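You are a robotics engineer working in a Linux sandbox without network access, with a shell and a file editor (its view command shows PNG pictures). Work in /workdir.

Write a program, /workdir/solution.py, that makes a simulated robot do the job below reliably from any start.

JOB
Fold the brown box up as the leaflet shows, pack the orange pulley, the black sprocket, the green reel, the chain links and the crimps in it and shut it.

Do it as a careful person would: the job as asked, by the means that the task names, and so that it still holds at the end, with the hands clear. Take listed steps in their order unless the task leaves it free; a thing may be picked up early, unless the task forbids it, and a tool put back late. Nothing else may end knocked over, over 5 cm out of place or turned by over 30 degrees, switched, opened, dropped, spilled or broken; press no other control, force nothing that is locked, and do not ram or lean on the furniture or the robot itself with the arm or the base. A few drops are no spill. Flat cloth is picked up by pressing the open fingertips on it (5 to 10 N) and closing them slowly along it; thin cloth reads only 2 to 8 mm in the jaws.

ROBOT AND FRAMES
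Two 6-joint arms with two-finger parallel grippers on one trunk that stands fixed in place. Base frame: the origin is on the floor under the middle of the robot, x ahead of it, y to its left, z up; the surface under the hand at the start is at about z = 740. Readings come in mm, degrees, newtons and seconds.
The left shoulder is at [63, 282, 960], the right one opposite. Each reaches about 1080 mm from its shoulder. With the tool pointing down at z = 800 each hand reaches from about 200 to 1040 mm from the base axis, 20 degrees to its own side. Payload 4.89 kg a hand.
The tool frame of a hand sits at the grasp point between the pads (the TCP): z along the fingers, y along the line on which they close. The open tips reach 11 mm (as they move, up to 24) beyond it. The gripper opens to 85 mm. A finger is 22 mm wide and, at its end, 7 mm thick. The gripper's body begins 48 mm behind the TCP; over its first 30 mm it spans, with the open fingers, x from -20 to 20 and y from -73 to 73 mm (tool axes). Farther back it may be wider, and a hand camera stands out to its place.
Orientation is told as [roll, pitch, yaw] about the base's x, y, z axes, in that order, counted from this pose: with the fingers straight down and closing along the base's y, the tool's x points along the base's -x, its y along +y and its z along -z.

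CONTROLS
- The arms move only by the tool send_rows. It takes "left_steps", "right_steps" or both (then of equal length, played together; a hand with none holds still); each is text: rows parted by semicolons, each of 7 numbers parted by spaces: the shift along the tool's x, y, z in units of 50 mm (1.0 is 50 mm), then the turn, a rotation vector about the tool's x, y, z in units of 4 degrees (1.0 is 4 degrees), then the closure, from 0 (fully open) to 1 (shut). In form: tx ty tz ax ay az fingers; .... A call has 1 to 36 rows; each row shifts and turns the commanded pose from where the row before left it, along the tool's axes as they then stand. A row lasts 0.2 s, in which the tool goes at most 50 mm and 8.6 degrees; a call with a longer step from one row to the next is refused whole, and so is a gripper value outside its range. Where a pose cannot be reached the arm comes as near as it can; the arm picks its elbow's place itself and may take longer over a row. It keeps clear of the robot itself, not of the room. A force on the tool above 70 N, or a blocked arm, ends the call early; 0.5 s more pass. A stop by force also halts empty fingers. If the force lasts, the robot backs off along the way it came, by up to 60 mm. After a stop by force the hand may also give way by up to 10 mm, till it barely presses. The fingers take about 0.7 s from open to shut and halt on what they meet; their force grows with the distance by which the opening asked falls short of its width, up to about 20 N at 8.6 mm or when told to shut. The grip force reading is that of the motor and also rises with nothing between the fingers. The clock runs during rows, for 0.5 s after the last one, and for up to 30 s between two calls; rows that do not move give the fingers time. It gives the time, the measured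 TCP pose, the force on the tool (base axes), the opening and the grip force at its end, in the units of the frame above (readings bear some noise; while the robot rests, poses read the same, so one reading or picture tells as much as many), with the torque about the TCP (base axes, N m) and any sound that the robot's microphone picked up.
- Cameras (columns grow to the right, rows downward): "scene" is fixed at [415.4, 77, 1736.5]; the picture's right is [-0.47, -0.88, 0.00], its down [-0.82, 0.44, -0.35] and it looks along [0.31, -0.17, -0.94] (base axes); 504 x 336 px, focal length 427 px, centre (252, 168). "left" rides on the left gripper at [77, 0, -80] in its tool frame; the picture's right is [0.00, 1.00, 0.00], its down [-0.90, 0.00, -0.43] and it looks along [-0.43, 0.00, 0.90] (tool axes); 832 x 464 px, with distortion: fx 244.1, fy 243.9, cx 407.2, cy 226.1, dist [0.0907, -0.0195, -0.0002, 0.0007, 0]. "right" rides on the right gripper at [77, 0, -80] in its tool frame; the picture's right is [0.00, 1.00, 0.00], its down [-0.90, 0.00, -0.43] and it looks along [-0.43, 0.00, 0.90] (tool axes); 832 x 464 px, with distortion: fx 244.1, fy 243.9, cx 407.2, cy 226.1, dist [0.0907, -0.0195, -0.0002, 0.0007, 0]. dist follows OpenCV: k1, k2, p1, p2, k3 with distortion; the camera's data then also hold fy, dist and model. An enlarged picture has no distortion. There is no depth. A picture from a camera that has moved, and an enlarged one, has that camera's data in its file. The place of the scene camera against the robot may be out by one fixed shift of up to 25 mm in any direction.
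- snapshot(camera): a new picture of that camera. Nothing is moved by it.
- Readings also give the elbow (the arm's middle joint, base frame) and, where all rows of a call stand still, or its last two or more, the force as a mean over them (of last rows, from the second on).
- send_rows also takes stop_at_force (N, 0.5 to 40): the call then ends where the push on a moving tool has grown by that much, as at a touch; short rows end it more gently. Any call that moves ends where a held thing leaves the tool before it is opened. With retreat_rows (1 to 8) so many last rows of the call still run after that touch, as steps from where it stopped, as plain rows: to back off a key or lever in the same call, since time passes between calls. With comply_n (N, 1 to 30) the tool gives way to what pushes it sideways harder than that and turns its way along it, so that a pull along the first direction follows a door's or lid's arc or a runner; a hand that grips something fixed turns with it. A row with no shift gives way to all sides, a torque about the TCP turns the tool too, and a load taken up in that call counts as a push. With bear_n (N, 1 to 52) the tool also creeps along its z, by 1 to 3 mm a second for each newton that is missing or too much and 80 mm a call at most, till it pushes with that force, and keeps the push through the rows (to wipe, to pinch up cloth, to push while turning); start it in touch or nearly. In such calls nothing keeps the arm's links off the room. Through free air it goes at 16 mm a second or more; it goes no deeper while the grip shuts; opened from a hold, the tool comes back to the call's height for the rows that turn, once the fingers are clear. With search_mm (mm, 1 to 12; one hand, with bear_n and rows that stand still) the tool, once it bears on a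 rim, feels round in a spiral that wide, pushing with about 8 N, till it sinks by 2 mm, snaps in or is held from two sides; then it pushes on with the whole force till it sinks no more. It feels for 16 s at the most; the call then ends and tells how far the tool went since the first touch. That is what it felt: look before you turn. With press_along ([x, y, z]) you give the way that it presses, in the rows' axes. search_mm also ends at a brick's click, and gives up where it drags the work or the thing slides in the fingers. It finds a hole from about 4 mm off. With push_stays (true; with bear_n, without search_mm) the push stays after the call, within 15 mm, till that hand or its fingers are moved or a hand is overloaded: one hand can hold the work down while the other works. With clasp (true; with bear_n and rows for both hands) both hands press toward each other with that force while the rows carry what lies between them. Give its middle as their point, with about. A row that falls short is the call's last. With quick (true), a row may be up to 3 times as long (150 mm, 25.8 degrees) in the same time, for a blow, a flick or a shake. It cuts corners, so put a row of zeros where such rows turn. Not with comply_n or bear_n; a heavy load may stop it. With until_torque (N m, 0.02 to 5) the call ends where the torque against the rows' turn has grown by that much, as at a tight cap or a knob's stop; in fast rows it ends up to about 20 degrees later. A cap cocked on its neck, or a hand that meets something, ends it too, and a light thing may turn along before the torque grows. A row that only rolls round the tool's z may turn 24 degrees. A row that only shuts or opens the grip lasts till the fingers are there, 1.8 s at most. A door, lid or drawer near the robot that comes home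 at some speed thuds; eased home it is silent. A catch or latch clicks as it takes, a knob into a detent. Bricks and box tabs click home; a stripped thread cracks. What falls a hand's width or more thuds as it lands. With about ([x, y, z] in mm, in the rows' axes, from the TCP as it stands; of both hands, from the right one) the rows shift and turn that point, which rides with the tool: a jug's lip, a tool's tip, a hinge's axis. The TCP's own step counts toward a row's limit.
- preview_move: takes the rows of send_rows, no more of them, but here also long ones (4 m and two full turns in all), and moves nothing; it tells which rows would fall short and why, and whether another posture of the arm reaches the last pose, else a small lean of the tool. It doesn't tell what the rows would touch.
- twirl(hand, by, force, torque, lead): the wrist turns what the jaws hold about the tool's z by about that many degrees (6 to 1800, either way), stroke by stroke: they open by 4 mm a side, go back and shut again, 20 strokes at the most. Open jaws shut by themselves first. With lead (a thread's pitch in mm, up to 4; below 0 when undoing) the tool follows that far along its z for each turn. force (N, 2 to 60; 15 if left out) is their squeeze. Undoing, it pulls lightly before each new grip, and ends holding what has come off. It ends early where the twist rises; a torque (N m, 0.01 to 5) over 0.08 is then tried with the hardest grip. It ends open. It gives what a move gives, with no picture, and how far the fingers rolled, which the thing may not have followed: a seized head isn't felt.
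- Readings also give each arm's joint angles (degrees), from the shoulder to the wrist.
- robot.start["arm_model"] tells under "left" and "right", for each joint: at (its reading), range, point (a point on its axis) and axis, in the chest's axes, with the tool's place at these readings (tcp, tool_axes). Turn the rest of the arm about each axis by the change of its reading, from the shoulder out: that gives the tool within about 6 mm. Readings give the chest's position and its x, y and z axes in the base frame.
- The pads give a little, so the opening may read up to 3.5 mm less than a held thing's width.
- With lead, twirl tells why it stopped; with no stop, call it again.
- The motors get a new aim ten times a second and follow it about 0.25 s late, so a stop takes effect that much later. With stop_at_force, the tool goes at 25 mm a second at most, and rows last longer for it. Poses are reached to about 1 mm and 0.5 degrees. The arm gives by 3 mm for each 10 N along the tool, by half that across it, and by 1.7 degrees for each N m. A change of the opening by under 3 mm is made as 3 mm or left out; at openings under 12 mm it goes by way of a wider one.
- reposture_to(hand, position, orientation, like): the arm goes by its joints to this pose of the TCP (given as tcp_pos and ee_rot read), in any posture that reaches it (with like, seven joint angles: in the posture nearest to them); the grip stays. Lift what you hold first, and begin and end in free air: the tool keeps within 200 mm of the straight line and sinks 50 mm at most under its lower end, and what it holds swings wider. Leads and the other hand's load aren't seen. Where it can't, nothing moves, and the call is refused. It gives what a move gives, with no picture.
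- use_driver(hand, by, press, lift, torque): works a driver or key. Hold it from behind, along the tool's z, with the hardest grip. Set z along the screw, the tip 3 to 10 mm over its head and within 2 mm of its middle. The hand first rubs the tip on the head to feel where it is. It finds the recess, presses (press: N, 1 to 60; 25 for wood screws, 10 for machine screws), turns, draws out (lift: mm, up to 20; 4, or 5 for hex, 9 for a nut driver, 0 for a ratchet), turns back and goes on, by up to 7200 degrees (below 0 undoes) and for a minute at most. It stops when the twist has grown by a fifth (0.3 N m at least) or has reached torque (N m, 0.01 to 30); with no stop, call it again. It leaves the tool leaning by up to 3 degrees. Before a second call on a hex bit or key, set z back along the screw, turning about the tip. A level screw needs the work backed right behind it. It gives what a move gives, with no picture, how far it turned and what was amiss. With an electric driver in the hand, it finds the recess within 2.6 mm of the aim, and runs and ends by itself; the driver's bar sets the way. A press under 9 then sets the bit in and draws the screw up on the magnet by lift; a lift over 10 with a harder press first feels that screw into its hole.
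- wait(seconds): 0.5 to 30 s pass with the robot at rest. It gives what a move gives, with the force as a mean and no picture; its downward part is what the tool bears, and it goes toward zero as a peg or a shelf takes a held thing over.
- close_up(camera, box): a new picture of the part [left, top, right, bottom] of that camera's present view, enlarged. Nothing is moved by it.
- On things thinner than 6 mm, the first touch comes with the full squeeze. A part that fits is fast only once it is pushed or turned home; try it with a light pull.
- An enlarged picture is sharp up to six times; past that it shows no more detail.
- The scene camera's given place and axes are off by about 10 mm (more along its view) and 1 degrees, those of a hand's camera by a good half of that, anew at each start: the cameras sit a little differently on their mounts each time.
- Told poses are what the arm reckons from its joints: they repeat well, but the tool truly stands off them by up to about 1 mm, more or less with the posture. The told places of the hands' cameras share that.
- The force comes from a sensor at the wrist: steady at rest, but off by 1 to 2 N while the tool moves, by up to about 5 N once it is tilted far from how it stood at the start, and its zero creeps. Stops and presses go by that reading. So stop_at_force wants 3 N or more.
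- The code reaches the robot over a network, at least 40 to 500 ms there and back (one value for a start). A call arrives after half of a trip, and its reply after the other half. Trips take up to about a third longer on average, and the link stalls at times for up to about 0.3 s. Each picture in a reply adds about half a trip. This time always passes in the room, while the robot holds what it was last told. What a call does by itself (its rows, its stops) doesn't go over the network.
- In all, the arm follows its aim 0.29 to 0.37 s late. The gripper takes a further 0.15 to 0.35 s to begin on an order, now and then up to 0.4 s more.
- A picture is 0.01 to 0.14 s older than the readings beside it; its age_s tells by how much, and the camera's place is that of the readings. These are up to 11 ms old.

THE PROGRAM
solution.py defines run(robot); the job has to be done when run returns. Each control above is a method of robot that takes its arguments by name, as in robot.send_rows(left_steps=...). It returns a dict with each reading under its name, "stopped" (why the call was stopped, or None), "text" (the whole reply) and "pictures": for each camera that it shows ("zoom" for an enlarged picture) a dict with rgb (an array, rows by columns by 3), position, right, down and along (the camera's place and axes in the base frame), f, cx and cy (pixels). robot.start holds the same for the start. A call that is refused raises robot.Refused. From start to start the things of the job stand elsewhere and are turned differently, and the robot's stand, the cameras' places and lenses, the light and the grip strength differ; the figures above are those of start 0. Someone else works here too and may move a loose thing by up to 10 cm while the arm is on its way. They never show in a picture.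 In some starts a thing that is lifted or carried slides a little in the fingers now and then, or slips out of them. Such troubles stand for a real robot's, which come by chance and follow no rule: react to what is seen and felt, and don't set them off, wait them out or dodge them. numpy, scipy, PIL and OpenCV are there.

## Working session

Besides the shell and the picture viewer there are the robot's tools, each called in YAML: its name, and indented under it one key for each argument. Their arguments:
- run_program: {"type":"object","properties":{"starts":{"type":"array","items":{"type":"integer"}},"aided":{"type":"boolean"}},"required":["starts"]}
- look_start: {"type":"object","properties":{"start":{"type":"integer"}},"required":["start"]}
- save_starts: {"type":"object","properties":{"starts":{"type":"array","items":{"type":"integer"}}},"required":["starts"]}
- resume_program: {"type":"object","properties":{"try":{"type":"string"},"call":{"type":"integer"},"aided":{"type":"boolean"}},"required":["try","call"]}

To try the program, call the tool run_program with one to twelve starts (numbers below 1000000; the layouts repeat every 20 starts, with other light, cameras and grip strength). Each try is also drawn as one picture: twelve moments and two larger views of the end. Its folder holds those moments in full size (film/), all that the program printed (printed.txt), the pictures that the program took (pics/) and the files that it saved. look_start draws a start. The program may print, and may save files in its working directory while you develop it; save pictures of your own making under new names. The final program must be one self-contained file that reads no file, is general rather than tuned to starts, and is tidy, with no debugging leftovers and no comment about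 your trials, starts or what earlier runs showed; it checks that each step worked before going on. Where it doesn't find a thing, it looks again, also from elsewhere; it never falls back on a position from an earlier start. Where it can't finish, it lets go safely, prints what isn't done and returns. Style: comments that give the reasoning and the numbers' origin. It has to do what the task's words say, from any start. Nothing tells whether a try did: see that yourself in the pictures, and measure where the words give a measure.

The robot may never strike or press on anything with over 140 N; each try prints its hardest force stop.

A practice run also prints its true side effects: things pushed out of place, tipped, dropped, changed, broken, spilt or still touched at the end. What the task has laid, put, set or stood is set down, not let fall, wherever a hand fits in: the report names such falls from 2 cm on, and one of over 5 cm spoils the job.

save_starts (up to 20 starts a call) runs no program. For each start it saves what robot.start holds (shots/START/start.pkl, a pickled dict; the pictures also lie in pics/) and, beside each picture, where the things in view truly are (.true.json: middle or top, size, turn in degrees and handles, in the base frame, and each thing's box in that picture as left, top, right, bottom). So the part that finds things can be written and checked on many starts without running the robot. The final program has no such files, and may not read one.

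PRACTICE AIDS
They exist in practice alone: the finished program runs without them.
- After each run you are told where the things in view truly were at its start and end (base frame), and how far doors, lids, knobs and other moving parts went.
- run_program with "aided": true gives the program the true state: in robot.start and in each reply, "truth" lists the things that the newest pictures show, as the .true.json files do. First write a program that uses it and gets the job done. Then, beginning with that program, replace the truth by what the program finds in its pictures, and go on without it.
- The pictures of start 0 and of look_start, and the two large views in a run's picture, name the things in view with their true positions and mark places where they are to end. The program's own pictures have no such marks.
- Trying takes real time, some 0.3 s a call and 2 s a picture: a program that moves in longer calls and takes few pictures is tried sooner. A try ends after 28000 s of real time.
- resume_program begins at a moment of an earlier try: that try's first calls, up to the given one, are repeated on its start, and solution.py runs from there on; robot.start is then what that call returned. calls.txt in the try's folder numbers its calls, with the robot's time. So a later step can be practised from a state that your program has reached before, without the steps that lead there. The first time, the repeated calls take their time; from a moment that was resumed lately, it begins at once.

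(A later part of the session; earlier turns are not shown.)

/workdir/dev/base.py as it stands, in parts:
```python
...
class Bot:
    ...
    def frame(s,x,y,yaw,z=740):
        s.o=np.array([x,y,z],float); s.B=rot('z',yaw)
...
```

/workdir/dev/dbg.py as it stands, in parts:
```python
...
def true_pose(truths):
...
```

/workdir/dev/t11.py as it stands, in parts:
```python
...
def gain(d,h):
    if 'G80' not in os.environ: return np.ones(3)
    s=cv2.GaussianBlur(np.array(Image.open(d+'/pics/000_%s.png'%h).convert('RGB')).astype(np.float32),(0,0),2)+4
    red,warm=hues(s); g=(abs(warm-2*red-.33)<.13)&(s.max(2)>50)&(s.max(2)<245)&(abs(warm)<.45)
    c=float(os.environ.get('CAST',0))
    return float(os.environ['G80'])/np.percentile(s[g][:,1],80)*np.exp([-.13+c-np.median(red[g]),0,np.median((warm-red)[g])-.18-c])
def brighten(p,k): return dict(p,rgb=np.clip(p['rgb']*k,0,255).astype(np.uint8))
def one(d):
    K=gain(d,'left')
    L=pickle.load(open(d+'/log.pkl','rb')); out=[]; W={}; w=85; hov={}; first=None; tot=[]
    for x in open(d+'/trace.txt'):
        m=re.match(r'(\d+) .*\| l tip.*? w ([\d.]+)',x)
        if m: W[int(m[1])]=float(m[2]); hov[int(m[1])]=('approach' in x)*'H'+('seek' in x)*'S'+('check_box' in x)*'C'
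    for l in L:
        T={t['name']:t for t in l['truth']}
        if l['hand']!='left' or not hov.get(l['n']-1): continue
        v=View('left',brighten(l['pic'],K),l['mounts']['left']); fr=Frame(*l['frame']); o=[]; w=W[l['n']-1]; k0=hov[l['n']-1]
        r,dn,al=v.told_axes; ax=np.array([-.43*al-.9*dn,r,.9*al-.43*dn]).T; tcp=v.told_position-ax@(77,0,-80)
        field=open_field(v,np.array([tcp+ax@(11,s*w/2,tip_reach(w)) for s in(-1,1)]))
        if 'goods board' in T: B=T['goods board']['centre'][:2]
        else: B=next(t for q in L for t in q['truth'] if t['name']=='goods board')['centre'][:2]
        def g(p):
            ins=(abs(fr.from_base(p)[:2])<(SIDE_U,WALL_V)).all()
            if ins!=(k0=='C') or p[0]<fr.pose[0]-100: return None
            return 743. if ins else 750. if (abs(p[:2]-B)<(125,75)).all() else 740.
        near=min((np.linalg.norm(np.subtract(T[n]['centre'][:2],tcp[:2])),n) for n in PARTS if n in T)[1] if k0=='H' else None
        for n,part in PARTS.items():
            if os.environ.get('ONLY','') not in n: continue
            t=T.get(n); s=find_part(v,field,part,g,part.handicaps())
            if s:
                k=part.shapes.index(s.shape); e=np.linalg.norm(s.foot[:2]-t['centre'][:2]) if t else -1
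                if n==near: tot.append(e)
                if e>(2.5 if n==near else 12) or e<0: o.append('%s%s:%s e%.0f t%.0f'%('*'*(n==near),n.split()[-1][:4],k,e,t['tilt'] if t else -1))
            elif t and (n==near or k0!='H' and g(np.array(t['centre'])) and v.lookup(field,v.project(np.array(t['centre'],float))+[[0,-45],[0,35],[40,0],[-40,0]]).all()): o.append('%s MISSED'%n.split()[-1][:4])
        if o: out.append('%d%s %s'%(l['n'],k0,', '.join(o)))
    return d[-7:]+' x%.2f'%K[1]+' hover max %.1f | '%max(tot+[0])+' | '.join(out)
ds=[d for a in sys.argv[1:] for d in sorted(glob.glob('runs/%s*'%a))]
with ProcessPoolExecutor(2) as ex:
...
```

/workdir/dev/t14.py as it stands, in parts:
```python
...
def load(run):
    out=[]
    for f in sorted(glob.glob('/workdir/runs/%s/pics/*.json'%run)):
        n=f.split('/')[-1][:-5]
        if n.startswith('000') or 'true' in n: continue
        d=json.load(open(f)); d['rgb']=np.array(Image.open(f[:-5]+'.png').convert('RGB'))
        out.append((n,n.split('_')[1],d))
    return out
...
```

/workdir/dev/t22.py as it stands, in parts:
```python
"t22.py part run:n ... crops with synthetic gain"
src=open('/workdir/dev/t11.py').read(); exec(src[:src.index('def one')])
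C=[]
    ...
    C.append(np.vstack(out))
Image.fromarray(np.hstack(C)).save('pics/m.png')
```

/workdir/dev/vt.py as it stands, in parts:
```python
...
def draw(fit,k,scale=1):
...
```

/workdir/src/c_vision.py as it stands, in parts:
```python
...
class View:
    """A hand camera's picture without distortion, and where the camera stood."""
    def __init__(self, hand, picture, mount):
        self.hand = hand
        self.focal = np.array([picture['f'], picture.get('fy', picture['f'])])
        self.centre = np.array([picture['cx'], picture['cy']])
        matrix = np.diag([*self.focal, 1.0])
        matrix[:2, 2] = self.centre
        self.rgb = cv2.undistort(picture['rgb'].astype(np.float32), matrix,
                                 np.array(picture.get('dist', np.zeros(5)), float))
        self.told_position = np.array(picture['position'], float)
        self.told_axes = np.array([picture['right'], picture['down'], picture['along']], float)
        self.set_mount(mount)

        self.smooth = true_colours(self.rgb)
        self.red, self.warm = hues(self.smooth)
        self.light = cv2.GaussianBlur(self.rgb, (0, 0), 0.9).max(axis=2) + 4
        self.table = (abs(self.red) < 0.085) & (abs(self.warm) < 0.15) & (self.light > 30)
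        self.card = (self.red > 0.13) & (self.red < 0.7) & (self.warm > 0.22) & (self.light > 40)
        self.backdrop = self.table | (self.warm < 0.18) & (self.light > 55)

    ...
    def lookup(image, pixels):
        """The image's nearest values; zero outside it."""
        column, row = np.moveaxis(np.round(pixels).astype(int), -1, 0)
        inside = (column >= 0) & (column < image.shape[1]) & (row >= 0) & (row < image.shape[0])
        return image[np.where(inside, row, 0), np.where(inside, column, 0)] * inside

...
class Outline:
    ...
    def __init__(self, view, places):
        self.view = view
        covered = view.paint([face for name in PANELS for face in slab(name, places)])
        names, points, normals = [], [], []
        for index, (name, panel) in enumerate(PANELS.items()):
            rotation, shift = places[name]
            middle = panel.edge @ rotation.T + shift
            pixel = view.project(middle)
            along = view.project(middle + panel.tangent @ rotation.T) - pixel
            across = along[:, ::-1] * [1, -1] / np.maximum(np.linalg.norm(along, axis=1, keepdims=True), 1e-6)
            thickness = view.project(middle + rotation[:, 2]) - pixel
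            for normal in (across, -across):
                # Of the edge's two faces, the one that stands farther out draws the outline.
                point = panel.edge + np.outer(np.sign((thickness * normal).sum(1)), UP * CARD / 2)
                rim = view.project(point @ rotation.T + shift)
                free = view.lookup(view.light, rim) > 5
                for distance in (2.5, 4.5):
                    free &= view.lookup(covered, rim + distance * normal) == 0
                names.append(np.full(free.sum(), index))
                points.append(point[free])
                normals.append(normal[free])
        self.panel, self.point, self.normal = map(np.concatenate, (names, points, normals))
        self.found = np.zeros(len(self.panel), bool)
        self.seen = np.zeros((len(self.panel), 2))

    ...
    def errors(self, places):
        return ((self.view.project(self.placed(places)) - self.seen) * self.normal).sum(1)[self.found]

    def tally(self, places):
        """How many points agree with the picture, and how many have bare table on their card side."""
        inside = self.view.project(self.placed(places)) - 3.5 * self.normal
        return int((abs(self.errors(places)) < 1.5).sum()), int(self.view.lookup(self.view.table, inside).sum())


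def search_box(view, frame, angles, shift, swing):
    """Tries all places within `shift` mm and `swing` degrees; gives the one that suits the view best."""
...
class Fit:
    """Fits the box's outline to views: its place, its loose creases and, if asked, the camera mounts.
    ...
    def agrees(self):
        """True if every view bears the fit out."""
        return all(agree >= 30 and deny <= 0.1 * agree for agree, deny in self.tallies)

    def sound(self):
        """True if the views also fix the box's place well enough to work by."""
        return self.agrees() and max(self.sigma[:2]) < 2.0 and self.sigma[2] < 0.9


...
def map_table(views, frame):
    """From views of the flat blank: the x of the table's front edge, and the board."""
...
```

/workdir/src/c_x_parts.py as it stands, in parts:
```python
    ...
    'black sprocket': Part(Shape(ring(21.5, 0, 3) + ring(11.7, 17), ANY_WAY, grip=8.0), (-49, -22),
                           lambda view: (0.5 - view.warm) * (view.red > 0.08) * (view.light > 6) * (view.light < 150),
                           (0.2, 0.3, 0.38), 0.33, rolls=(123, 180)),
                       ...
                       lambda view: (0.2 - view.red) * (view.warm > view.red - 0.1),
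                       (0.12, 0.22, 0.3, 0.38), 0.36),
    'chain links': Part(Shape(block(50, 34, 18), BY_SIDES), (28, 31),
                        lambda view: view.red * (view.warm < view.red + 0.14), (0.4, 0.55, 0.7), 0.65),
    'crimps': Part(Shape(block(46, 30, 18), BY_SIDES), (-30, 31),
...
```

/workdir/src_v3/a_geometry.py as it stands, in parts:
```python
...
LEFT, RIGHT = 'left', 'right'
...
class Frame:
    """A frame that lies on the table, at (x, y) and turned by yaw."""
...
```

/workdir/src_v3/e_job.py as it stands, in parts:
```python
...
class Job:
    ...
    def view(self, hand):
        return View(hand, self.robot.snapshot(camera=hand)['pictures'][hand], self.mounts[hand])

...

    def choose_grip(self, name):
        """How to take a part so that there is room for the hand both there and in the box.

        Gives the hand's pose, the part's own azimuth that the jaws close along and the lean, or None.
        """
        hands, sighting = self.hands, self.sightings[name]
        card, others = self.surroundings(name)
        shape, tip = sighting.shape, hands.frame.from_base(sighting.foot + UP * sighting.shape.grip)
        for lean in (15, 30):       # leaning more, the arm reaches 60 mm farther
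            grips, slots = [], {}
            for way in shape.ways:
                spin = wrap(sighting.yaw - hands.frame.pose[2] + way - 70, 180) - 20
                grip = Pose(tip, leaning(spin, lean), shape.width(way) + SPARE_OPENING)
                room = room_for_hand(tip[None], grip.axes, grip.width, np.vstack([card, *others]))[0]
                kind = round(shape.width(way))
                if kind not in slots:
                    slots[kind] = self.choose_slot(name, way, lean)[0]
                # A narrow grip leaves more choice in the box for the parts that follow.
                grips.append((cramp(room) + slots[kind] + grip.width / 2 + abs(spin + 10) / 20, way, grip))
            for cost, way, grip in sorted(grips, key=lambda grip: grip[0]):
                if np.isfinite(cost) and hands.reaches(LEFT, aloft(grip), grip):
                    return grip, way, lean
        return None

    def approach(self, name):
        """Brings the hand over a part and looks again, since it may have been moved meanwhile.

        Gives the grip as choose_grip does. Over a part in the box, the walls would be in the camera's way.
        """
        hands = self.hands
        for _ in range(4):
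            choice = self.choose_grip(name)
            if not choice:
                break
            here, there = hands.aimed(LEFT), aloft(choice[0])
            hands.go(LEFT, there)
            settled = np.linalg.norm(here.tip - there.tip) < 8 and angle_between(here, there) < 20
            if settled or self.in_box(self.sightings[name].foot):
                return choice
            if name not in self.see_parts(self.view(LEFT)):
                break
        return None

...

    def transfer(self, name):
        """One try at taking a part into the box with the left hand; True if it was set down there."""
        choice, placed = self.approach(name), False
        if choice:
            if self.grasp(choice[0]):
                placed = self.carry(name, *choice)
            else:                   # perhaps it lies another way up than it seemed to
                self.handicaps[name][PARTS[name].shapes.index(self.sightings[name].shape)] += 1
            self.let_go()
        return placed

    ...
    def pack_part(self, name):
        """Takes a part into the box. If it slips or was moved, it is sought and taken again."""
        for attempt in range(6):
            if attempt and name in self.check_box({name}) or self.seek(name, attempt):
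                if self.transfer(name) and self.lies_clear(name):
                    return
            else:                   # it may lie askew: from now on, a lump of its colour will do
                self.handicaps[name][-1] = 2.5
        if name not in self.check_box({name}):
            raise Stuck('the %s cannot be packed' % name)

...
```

```bash
cd /workdir && python3 - <<'E'
def rep(f,a,b):
    s=open(f).read(); assert s.count(a)==1,(f,a); open(f,'w').write(s.replace(a,b))
f='/workdir/src/c_vision.py'
rep(f,"        self.light = cv2.GaussianBlur(self.rgb, (0, 0), 0.9).max(axis=2) + 4\n","        self.light = self.smooth[..., 1]\n        self.filled = self.rgb.max(axis=2) > 1      # undistorting leaves a black border\n")
rep(f,"(self.warm > 0.22) & (self.light > 40)","(self.warm > 0.22) & (self.light > 32)")
rep(f,"free = view.lookup(view.light, rim) > 5","free = view.lookup(view.filled, rim)")
f='/workdir/src/c_x_parts.py'
rep(f,"(view.light > 6) * (view.light < 150)","(view.light < 150) * view.filled")
rep(f,"lambda view: view.red * (view.warm < view.red + 0.14)","lambda view: view.red * (view.warm < 1.25 * view.red)")
rep(f,"(0.12, 0.22, 0.3, 0.38), 0.36)","(0.12, 0.22, 0.3, 0.38), 0.32)")
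E
G80=200 CAST=0.04 python3 dev/t11.py 071 069_start4 069_start5;  python3 dev/t11.py 071 069_start4 069_start5 068 067 066
```

```text
start56 x1.35 hover max 2.1 | 
start57 x1.60 hover max 1.9 | 
start58 x1.31 hover max 1.9 | 
start59 x1.25 hover max 1.4 | 
start62 x1.52 hover max 1.3 | 
start64 x1.39 hover max 1.1 | 
start67 x1.10 hover max 1.3 | 
start71 x1.32 hover max 1.3 | 
start74 x1.59 hover max 0.9 | 
start75 x1.25 hover max 1.8 | 
start40 x1.48 hover max 0.9 | 
start42 x1.44 hover max 1.1 | 
start43 x1.47 hover max 1.5 | 
start44 x1.47 hover max 0.9 | 292S link MISSED
start46 x1.36 hover max 1.3 | 
start47 x1.28 hover max 1.2 | 
start51 x1.45 hover max 1.3 | 
start52 x1.94 hover max 1.0 | 
start53 x1.40 hover max 0.9 | 
start55 x1.35 hover max 1.2 | 
start56 x1.00 hover max 2.0 | 
start57 x1.00 hover max 1.8 | 
start58 x1.00 hover max 2.0 | 
start59 x1.00 hover max 1.4 | 
start62 x1.00 hover max 1.5 | 
start64 x1.00 hover max 1.2 | 
start67 x1.00 hover max 1.4 | 
start71 x1.00 hover max 1.3 | 
start74 x1.00 hover max 1.2 | 
start75 x1.00 hover max 1.9 | 266S reel MISSED | 282S reel MISSED
start40 x1.00 hover max 1.1 | 
start42 x1.00 hover max 1.1 | 
start43 x1.00 hover max 1.5 | 
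start44 x1.00 hover max 0.9 | 
start46 x1.00 hover max 1.2 | 
start47 x1.00 hover max 1.6 | 
start51 x1.00 hover max 1.4 | 
start52 x1.00 hover max 1.1 | 
start53 x1.00 hover max 1.0 | 
start55 x1.00 hover max 1.5 | 
start30 x1.00 hover max 1.1 | 
start29 x1.00 hover max 0.0 | 
start21 x1.00 hover max 0.0 | 
```

```bash
cd /workdir && cat > dev/t23.py <<'E'
"box fits on logged views + surveys, under synthetic light"
src=open('/workdir/dev/t11.py').read(); exec(src[:src.index('def one')])
import json
def one(d):
    K={h:gain(d,h) for h in (LEFT,RIGHT)}; out=[]; E=[]
    for l in pickle.load(open(d+'/log.pkl','rb')):
        tp,ta=true_pose(l['truth'])
        if tp is None or (not l['doubts'] and l['angles']): continue
        if np.linalg.norm(tp[:2]-l['frame'][:2])>12: continue
        v=View(l['hand'],brighten(l['pic'],K[l['hand']]),l['mounts'][l['hand']]); ang=dict(l['angles'])
        for n in l['doubts']:
            if n in ta and abs(ta[n]-ang[n])>10: ang[n]=ta[n]+5
        f=Fit([v],Frame(*l['frame']),ang,l['doubts']); e=f.frame.pose-tp
        if not f.sound(): out.append('%d%s UNSOUND %s'%(l['n'],l['hand'][0],f.tallies[0]))
        else: E.append([np.linalg.norm(e[:2]),abs(e[2]),f.tallies[0][0]])
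    P=[]
    for f in sorted(glob.glob(d+'/pics/*.json')):
        n=f.split('/')[-1][:-5]
        if n.startswith('000') or 'true' in n or len(P)==9: continue
        p=json.load(open(f)); p['rgb']=np.array(Image.open(f[:-5]+'.png').convert('RGB')); h=n.split('_')[1]; P.append(View(h,brighten(p,K[h]),np.zeros(6)))
    f=Fit(P[:1],search_box(P[0],Frame(700,-170,0),{},220,45),{},{},{RIGHT:np.zeros(6)}); a=f.agrees()
    f=Fit(P,f.frame,{},{},{LEFT:np.zeros(6),RIGHT:np.zeros(6)}); e,b=map_table(P,f.frame)
    E=np.array(E)
    return '%s n%d mean %s max %s | survey %s %s %s %s | %s'%(d[-2:],len(E),E.mean(0),E.max(0)[:2],a,f.sound(),e,b and b.frame.pose,', '.join(out))
with ProcessPoolExecutor(2) as ex:
    for r in ex.map(one,[d for a in sys.argv[1:] for d in sorted(glob.glob('runs/%s*'%a))]): print(r)
E
echo native; python3 dev/t23.py 071; echo bright; G80=205 CAST=0.04 python3 dev/t23.py 071; echo brightcold; G80=190 CAST=-0.1 python3 dev/t23.py 071_start5;  echo dimwarm; G80=95 CAST=0.15 python3 dev/t23.py 071_start5
```

```text
native
56 n37 mean [  1.3    0.14 185.24] max [2.38 0.58] | survey True True 431.0 [651. 179.   0.] | 
57 n40 mean [  1.17   0.13 167.82] max [2.28 0.32] | survey True True 533.0 [751.   127.22  -0.6 ] | 
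58 n37 mean [  1.     0.2  162.51] max [1.71 0.54] | survey True True 529.0 [748. 127.   0.] | 
59 n38 mean [  0.74   0.11 160.79] max [1.55 0.26] | survey True True 531.0 [750.   128.05  -0.6 ] | 
62 n39 mean [  0.89   0.11 175.56] max [1.74 0.45] | survey True True 631.0 [849. 130.   0.] | 
64 n41 mean [  0.72   0.09 165.15] max [1.54 0.4 ] | survey True True 531.0 [750. 128.   0.] | 
67 n39 mean [  1.16   0.15 164.  ] max [2.85 0.45] | survey True True 431.0 [650. 176.   0.] | 
71 n37 mean [  0.82   0.14 163.89] max [2.25 0.38] | survey True True 531.0 [750.51 127.79  -0.51] | 
74 n42 mean [  0.68   0.12 163.98] max [1.41 0.39] | survey True True 531.0 [750. 228.   0.] | 
75 n45 mean [  0.61   0.12 166.76] max [1.35 0.27] | survey True True 481.0 [700. 128.   0.] | 
bright
56 n37 mean [  1.3    0.14 182.  ] max [2.48 0.62] | survey True True 431.0 [650. 178.   0.] | 
57 n40 mean [  1.13   0.12 166.53] max [2.35 0.32] | survey True True 533.0 [752. 127.   0.] | 
58 n37 mean [  1.04   0.2  160.03] max [1.78 0.56] | survey True True 529.0 [749. 127.   0.] | 
59 n38 mean [  0.74   0.11 159.55] max [1.54 0.31] | survey True True 531.0 [750.   128.04  -0.6 ] | 
62 n37 mean [  0.9    0.11 173.24] max [1.68 0.45] | survey True True 631.0 [849. 127.   0.] | 171r UNSOUND (117, 14), 187r UNSOUND (119, 15)
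64 n41 mean [  0.72   0.1  162.63] max [1.56 0.43] | survey True True 531.0 [750. 128.   0.] | 
67 n39 mean [  1.15   0.16 156.64] max [2.85 0.46] | survey True True 431.0 [649.8  176.12  -0.55] | 
71 n37 mean [  0.81   0.14 158.57] max [2.25 0.37] | survey True True 531.0 [750. 127.   0.] | 
74 n42 mean [  0.67   0.14 161.45] max [1.42 0.4 ] | survey True True 531.0 [750. 228.   0.] | 
75 n45 mean [  0.64   0.12 162.69] max [1.64 0.29] | survey True True 481.0 [700. 128.   0.] | 
brightcold
56 n37 mean [  1.3    0.15 183.62] max [2.54 0.58] | survey True True 431.0 [651. 176.   0.] | 
57 n40 mean [  1.2    0.12 166.65] max [2.46 0.33] | survey True True 533.0 [750.97 126.9   -0.7 ] | 
58 n37 mean [  1.03   0.2  160.81] max [1.76 0.55] | survey True True 529.0 [748. 127.   0.] | 
59 n38 mean [  0.76   0.11 160.63] max [1.56 0.27] | survey True True 531.0 [750.   128.04  -0.6 ] | 
dimwarm
56 n37 mean [  1.33   0.14 186.65] max [2.39 0.59] | survey True True 431.0 [651. 179.   0.] | 
57 n36 mean [  1.17   0.13 171.42] max [1.91 0.32] | survey True True 533.0 [751. 127.   0.] | 179r UNSOUND (116, 15), 212r UNSOUND (133, 27), 217r UNSOUND (138, 15), 230r UNSOUND (172, 69)
58 n37 mean [  0.99   0.2  163.65] max [1.68 0.53] | survey True True 529.0 [748. 129.   0.] | 
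59 n37 mean [  0.72   0.1  162.73] max [1.53 0.26] | survey True True 531.0 [750.   128.06  -0.6 ] | 184r UNSOUND (127, 18)
```

```bash
cd /workdir && cat > dev/t24.py <<'E'
src=open('/workdir/dev/t11.py').read(); exec(src[:src.index('def one')])
C=[]
for a in sys.argv[1:]:
    run,n,os.environ['G80'],os.environ['CAST']=a.split(':'); d=glob.glob('runs/'+run)[0]
    l=[l for l in pickle.load(open(d+'/log.pkl','rb')) if l['n']==int(n)][0]; h=l['hand']
    v=View(h,brighten(l['pic'],gain(d,h)),l['mounts'][h]); print(gain(d,h)); tp,ta=true_pose(l['truth']); ang=dict(l['angles'])
    for n in l['doubts']:
        if n in ta and abs(ta[n]-ang[n])>10: ang[n]=ta[n]+5
    f=Fit([v],Frame(*l['frame']),ang,l['doubts']); print(f.tallies)
    m=np.zeros(v.rgb.shape,np.uint8); m[v.card]=(255,160,0); m[v.table]=(0,160,0); m[v.backdrop&~v.table]=(90,90,200)
    C.append(np.hstack([draw(f,0)[...,::-1],m]))
Image.fromarray(np.vstack(C)).save('pics/m.png')
E
python3 dev/t24.py 071*57:230:95:0.15 071*62:171:205:0.04
```

```text
[0.8  0.67 0.61]
[(172, 69)]
[1.56 1.45 1.32]
[(117, 14)]
```

View /workdir/pics/m.png

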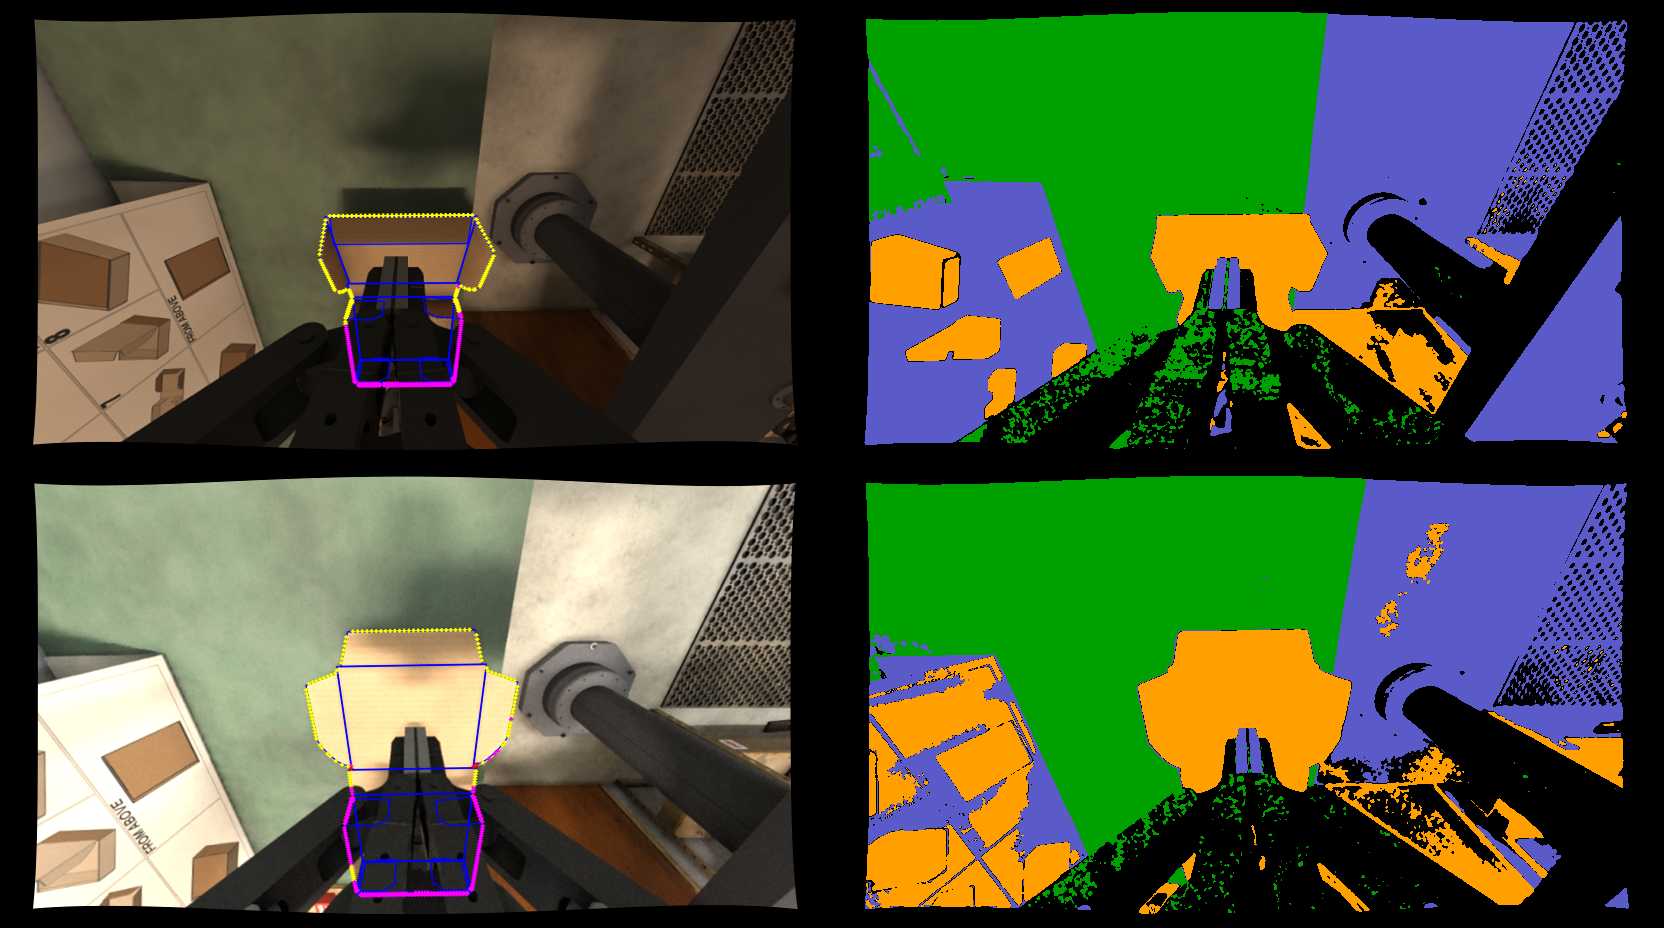

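```bash
cd /workdir && python3 - <<'E'
def rep(f,a,b):
    s=open(f).read(); assert s.count(a)==1,(f,a); open(f,'w').write(s.replace(a,b))
f='/workdir/src/c_vision.py'
rep(f,'''        return int((abs(self.errors(places)) < 1.5).sum()), int(self.view.lookup(self.view.table, inside).sum())
''','''        bare = self.view.table & (self.view.light > 60)     # the dark gripper's hue is mere noise
        return int((abs(self.errors(places)) < 1.5).sum()), int(self.view.lookup(bare, inside).sum())
''')
f='/workdir/src/e_job.py'
rep(f,'''    def choose_grip(self, name):
        """How to take a part so that there is room for the hand both there and in the box.

        Gives the hand's pose, the part's own azimuth that the jaws close along and the lean, or None.
''','''    def choose_grip(self, name, favourite):
        """How to take a part, with room for the hand there and in the box, and near a favourite spin.

        Gives the hand's pose, the part's own azimuth that the jaws close along and the lean, or None.
''')
rep(f,"abs(spin + 10) / 20, way, grip))","abs(spin - favourite) / 20, way, grip))")
rep(f,"def approach(self, name):","def approach(self, name, spin):")
rep(f,"choice = self.choose_grip(name)","choice = self.choose_grip(name, spin)")
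rep(f,"def transfer(self, name):","def transfer(self, name, spin):")
rep(f,"self.approach(name), False","self.approach(name, spin), False")
rep(f,'''        """Takes a part into the box. If it slips or was moved, it is sought and taken again."""
        for attempt in range(6):
''','''        """Takes a part into the box. If it slips or was moved, it is sought and taken again.

        The hand comes with another spin each time, since glare may hide the part from one side.
        """
        for attempt, spin in enumerate((-10, 20, -40, 45, -10, -70)):
''')
rep(f,"self.transfer(name) and","self.transfer(name, spin) and")
E
sed -n 1,62p src/c_vision.py; awk 'length>120{print FILENAME": "FNR": "length}' src/*.py; G80=95 CAST=0.15 python3 dev/t23.py 071_start5; G80=205 CAST=0.04 python3 dev/t23.py 071_start62;  G80=95 CAST=0.15 python3 dev/t11.py 071; G80=110 CAST=-0.12 python3 dev/t11.py 071; python3 dev/build.py
```

```text
# ---------------------------------------------------------------- seeing the box
# Things are told apart by the logs of colour ratios, which shadows leave alone, counted from the
# green table's own values in the same picture:
#               red / green     red / blue
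#     floor        +0.16           +0.1
#     card      +0.2 to +0.6    +0.3 to +0.9     (the more where card lights card)

def hues(rgb):
    return (np.log(rgb[..., 0] / rgb[..., k]) for k in (1, 2))


def true_colours(rgb):
    """The picture smoothed, with clipped channels rebuilt, and balanced so that the lit table is a grey of 150."""
    clipped = rgb > 249
    rgb = rgb + 4                   # black is to have no hue
    # A colour cast trades red for blue, so the table's excess of green over both stays at 0.24 to 0.4.
    red, warm = hues(cv2.GaussianBlur(rgb, (0, 0), 2))
    table = (abs(warm - 2 * red - 0.33) < 0.13) & (abs(warm) < 0.45) & (rgb[..., 1] > 50) & ~clipped.any(axis=2)
    gains = (1.14, 1.0, 1.2)        # those of an average camera
    if table.sum() > 1000:
        tint = np.median(red[table]), np.median(warm[table])
        gains = np.exp([-tint[0], 0, tint[1] - tint[0]]) * 150 / np.percentile(rgb[table][:, 1], 80)
    r, g, b = cv2.split(rgb * np.float32(gains))
    # From card to wood to the pulley, green / blue grows from 1.1 to 1.5 and red / green from 1.3 to 2.
    # White paper, which clips in blue too, and the yellow duster are left alone.
    g = np.where(clipped[..., 1] & ~clipped[..., 2], np.maximum(g, 1.1 * b), g)
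    r = np.where(clipped[..., 0] & (g < 1.55 * b), np.maximum(r, 1.13 * g * (g / b) ** 1.6), r)
    return cv2.GaussianBlur(cv2.merge([r, g, b]), (0, 0), 0.9)


class View:
    """A hand camera's picture without distortion, and where the camera stood."""

    def __init__(self, hand, picture, mount):
        self.hand = hand
        self.focal = np.array([picture['f'], picture.get('fy', picture['f'])])
        self.centre = np.array([picture['cx'], picture['cy']])
        matrix = np.diag([*self.focal, 1.0])
        matrix[:2, 2] = self.centre
        self.rgb = cv2.undistort(picture['rgb'].astype(np.float32), matrix,
                                 np.array(picture.get('dist', np.zeros(5)), float))
        self.told_position = np.array(picture['position'], float)
        self.told_axes = np.array([picture['right'], picture['down'], picture['along']], float)
        self.set_mount(mount)

        self.smooth = true_colours(self.rgb)
        self.red, self.warm = hues(self.smooth)
        self.light = self.smooth[..., 1]
        self.filled = self.rgb.max(axis=2) > 1      # undistorting leaves a black border
        self.table = (abs(self.red) < 0.085) & (abs(self.warm) < 0.15) & (self.light > 30)
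        self.card = (self.red > 0.13) & (self.red < 0.7) & (self.warm > 0.22) & (self.light > 32)
        self.backdrop = self.table | (self.warm < 0.18) & (self.light > 55)

    def set_mount(self, mount):
        """Corrects the told place by the mount's error: a shift (mm) and a turn (degrees)."""
        self.position = self.told_position + mount[:3] @ self.told_axes
        self.axes = Rotation.from_rotvec(np.radians(mount[3:])).as_matrix() @ self.told_axes

    def project(self, points):
        local = (points - self.position) @ self.axes.T
56 n37 mean [  1.33   0.14 186.65] max [2.39 0.59] | survey True True 431.0 [651. 179.   0.] | 
57 n40 mean [  1.16   0.13 168.25] max [1.91 0.32] | survey True True 533.0 [751. 127.   0.] | 
58 n37 mean [  0.99   0.2  163.65] max [1.68 0.53] | survey True True 529.0 [748. 129.   0.] | 
59 n38 mean [  0.73   0.1  161.79] max [1.53 0.26] | survey True True 531.0 [750.   128.06  -0.6 ] | 
62 n39 mean [  0.89   0.11 170.41] max [1.68 0.45] | survey True True 631.0 [849. 127.   0.] | 
start56 x0.64 hover max 2.1 | 
start57 x0.76 hover max 1.7 | 
start58 x0.62 hover max 1.7 | 
start59 x0.60 hover max 1.2 | 
start62 x0.72 hover max 1.5 | 
start64 x0.66 hover max 1.1 | 
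start67 x0.52 hover max 1.6 | 
start71 x0.63 hover max 1.3 | 
start74 x0.76 hover max 1.1 | 
start75 x0.59 hover max 2.3 | 266S reel MISSED | 282S reel MISSED
start56 x0.74 hover max 2.0 | 
start57 x0.88 hover max 1.9 | 
start58 x0.72 hover max 1.9 | 
start59 x0.69 hover max 1.4 | 
start62 x0.84 hover max 1.5 | 
start64 x0.77 hover max 1.3 | 
start67 x0.61 hover max 2.0 | 332C pull MISSED
start71 x0.72 hover max 1.3 | 
start74 x0.87 hover max 1.2 | 
start75 x0.69 hover max 2.4 | 266S reel MISSED | 349C pull MISSED | 389C pull MISSED | 391C pull MISSED
```

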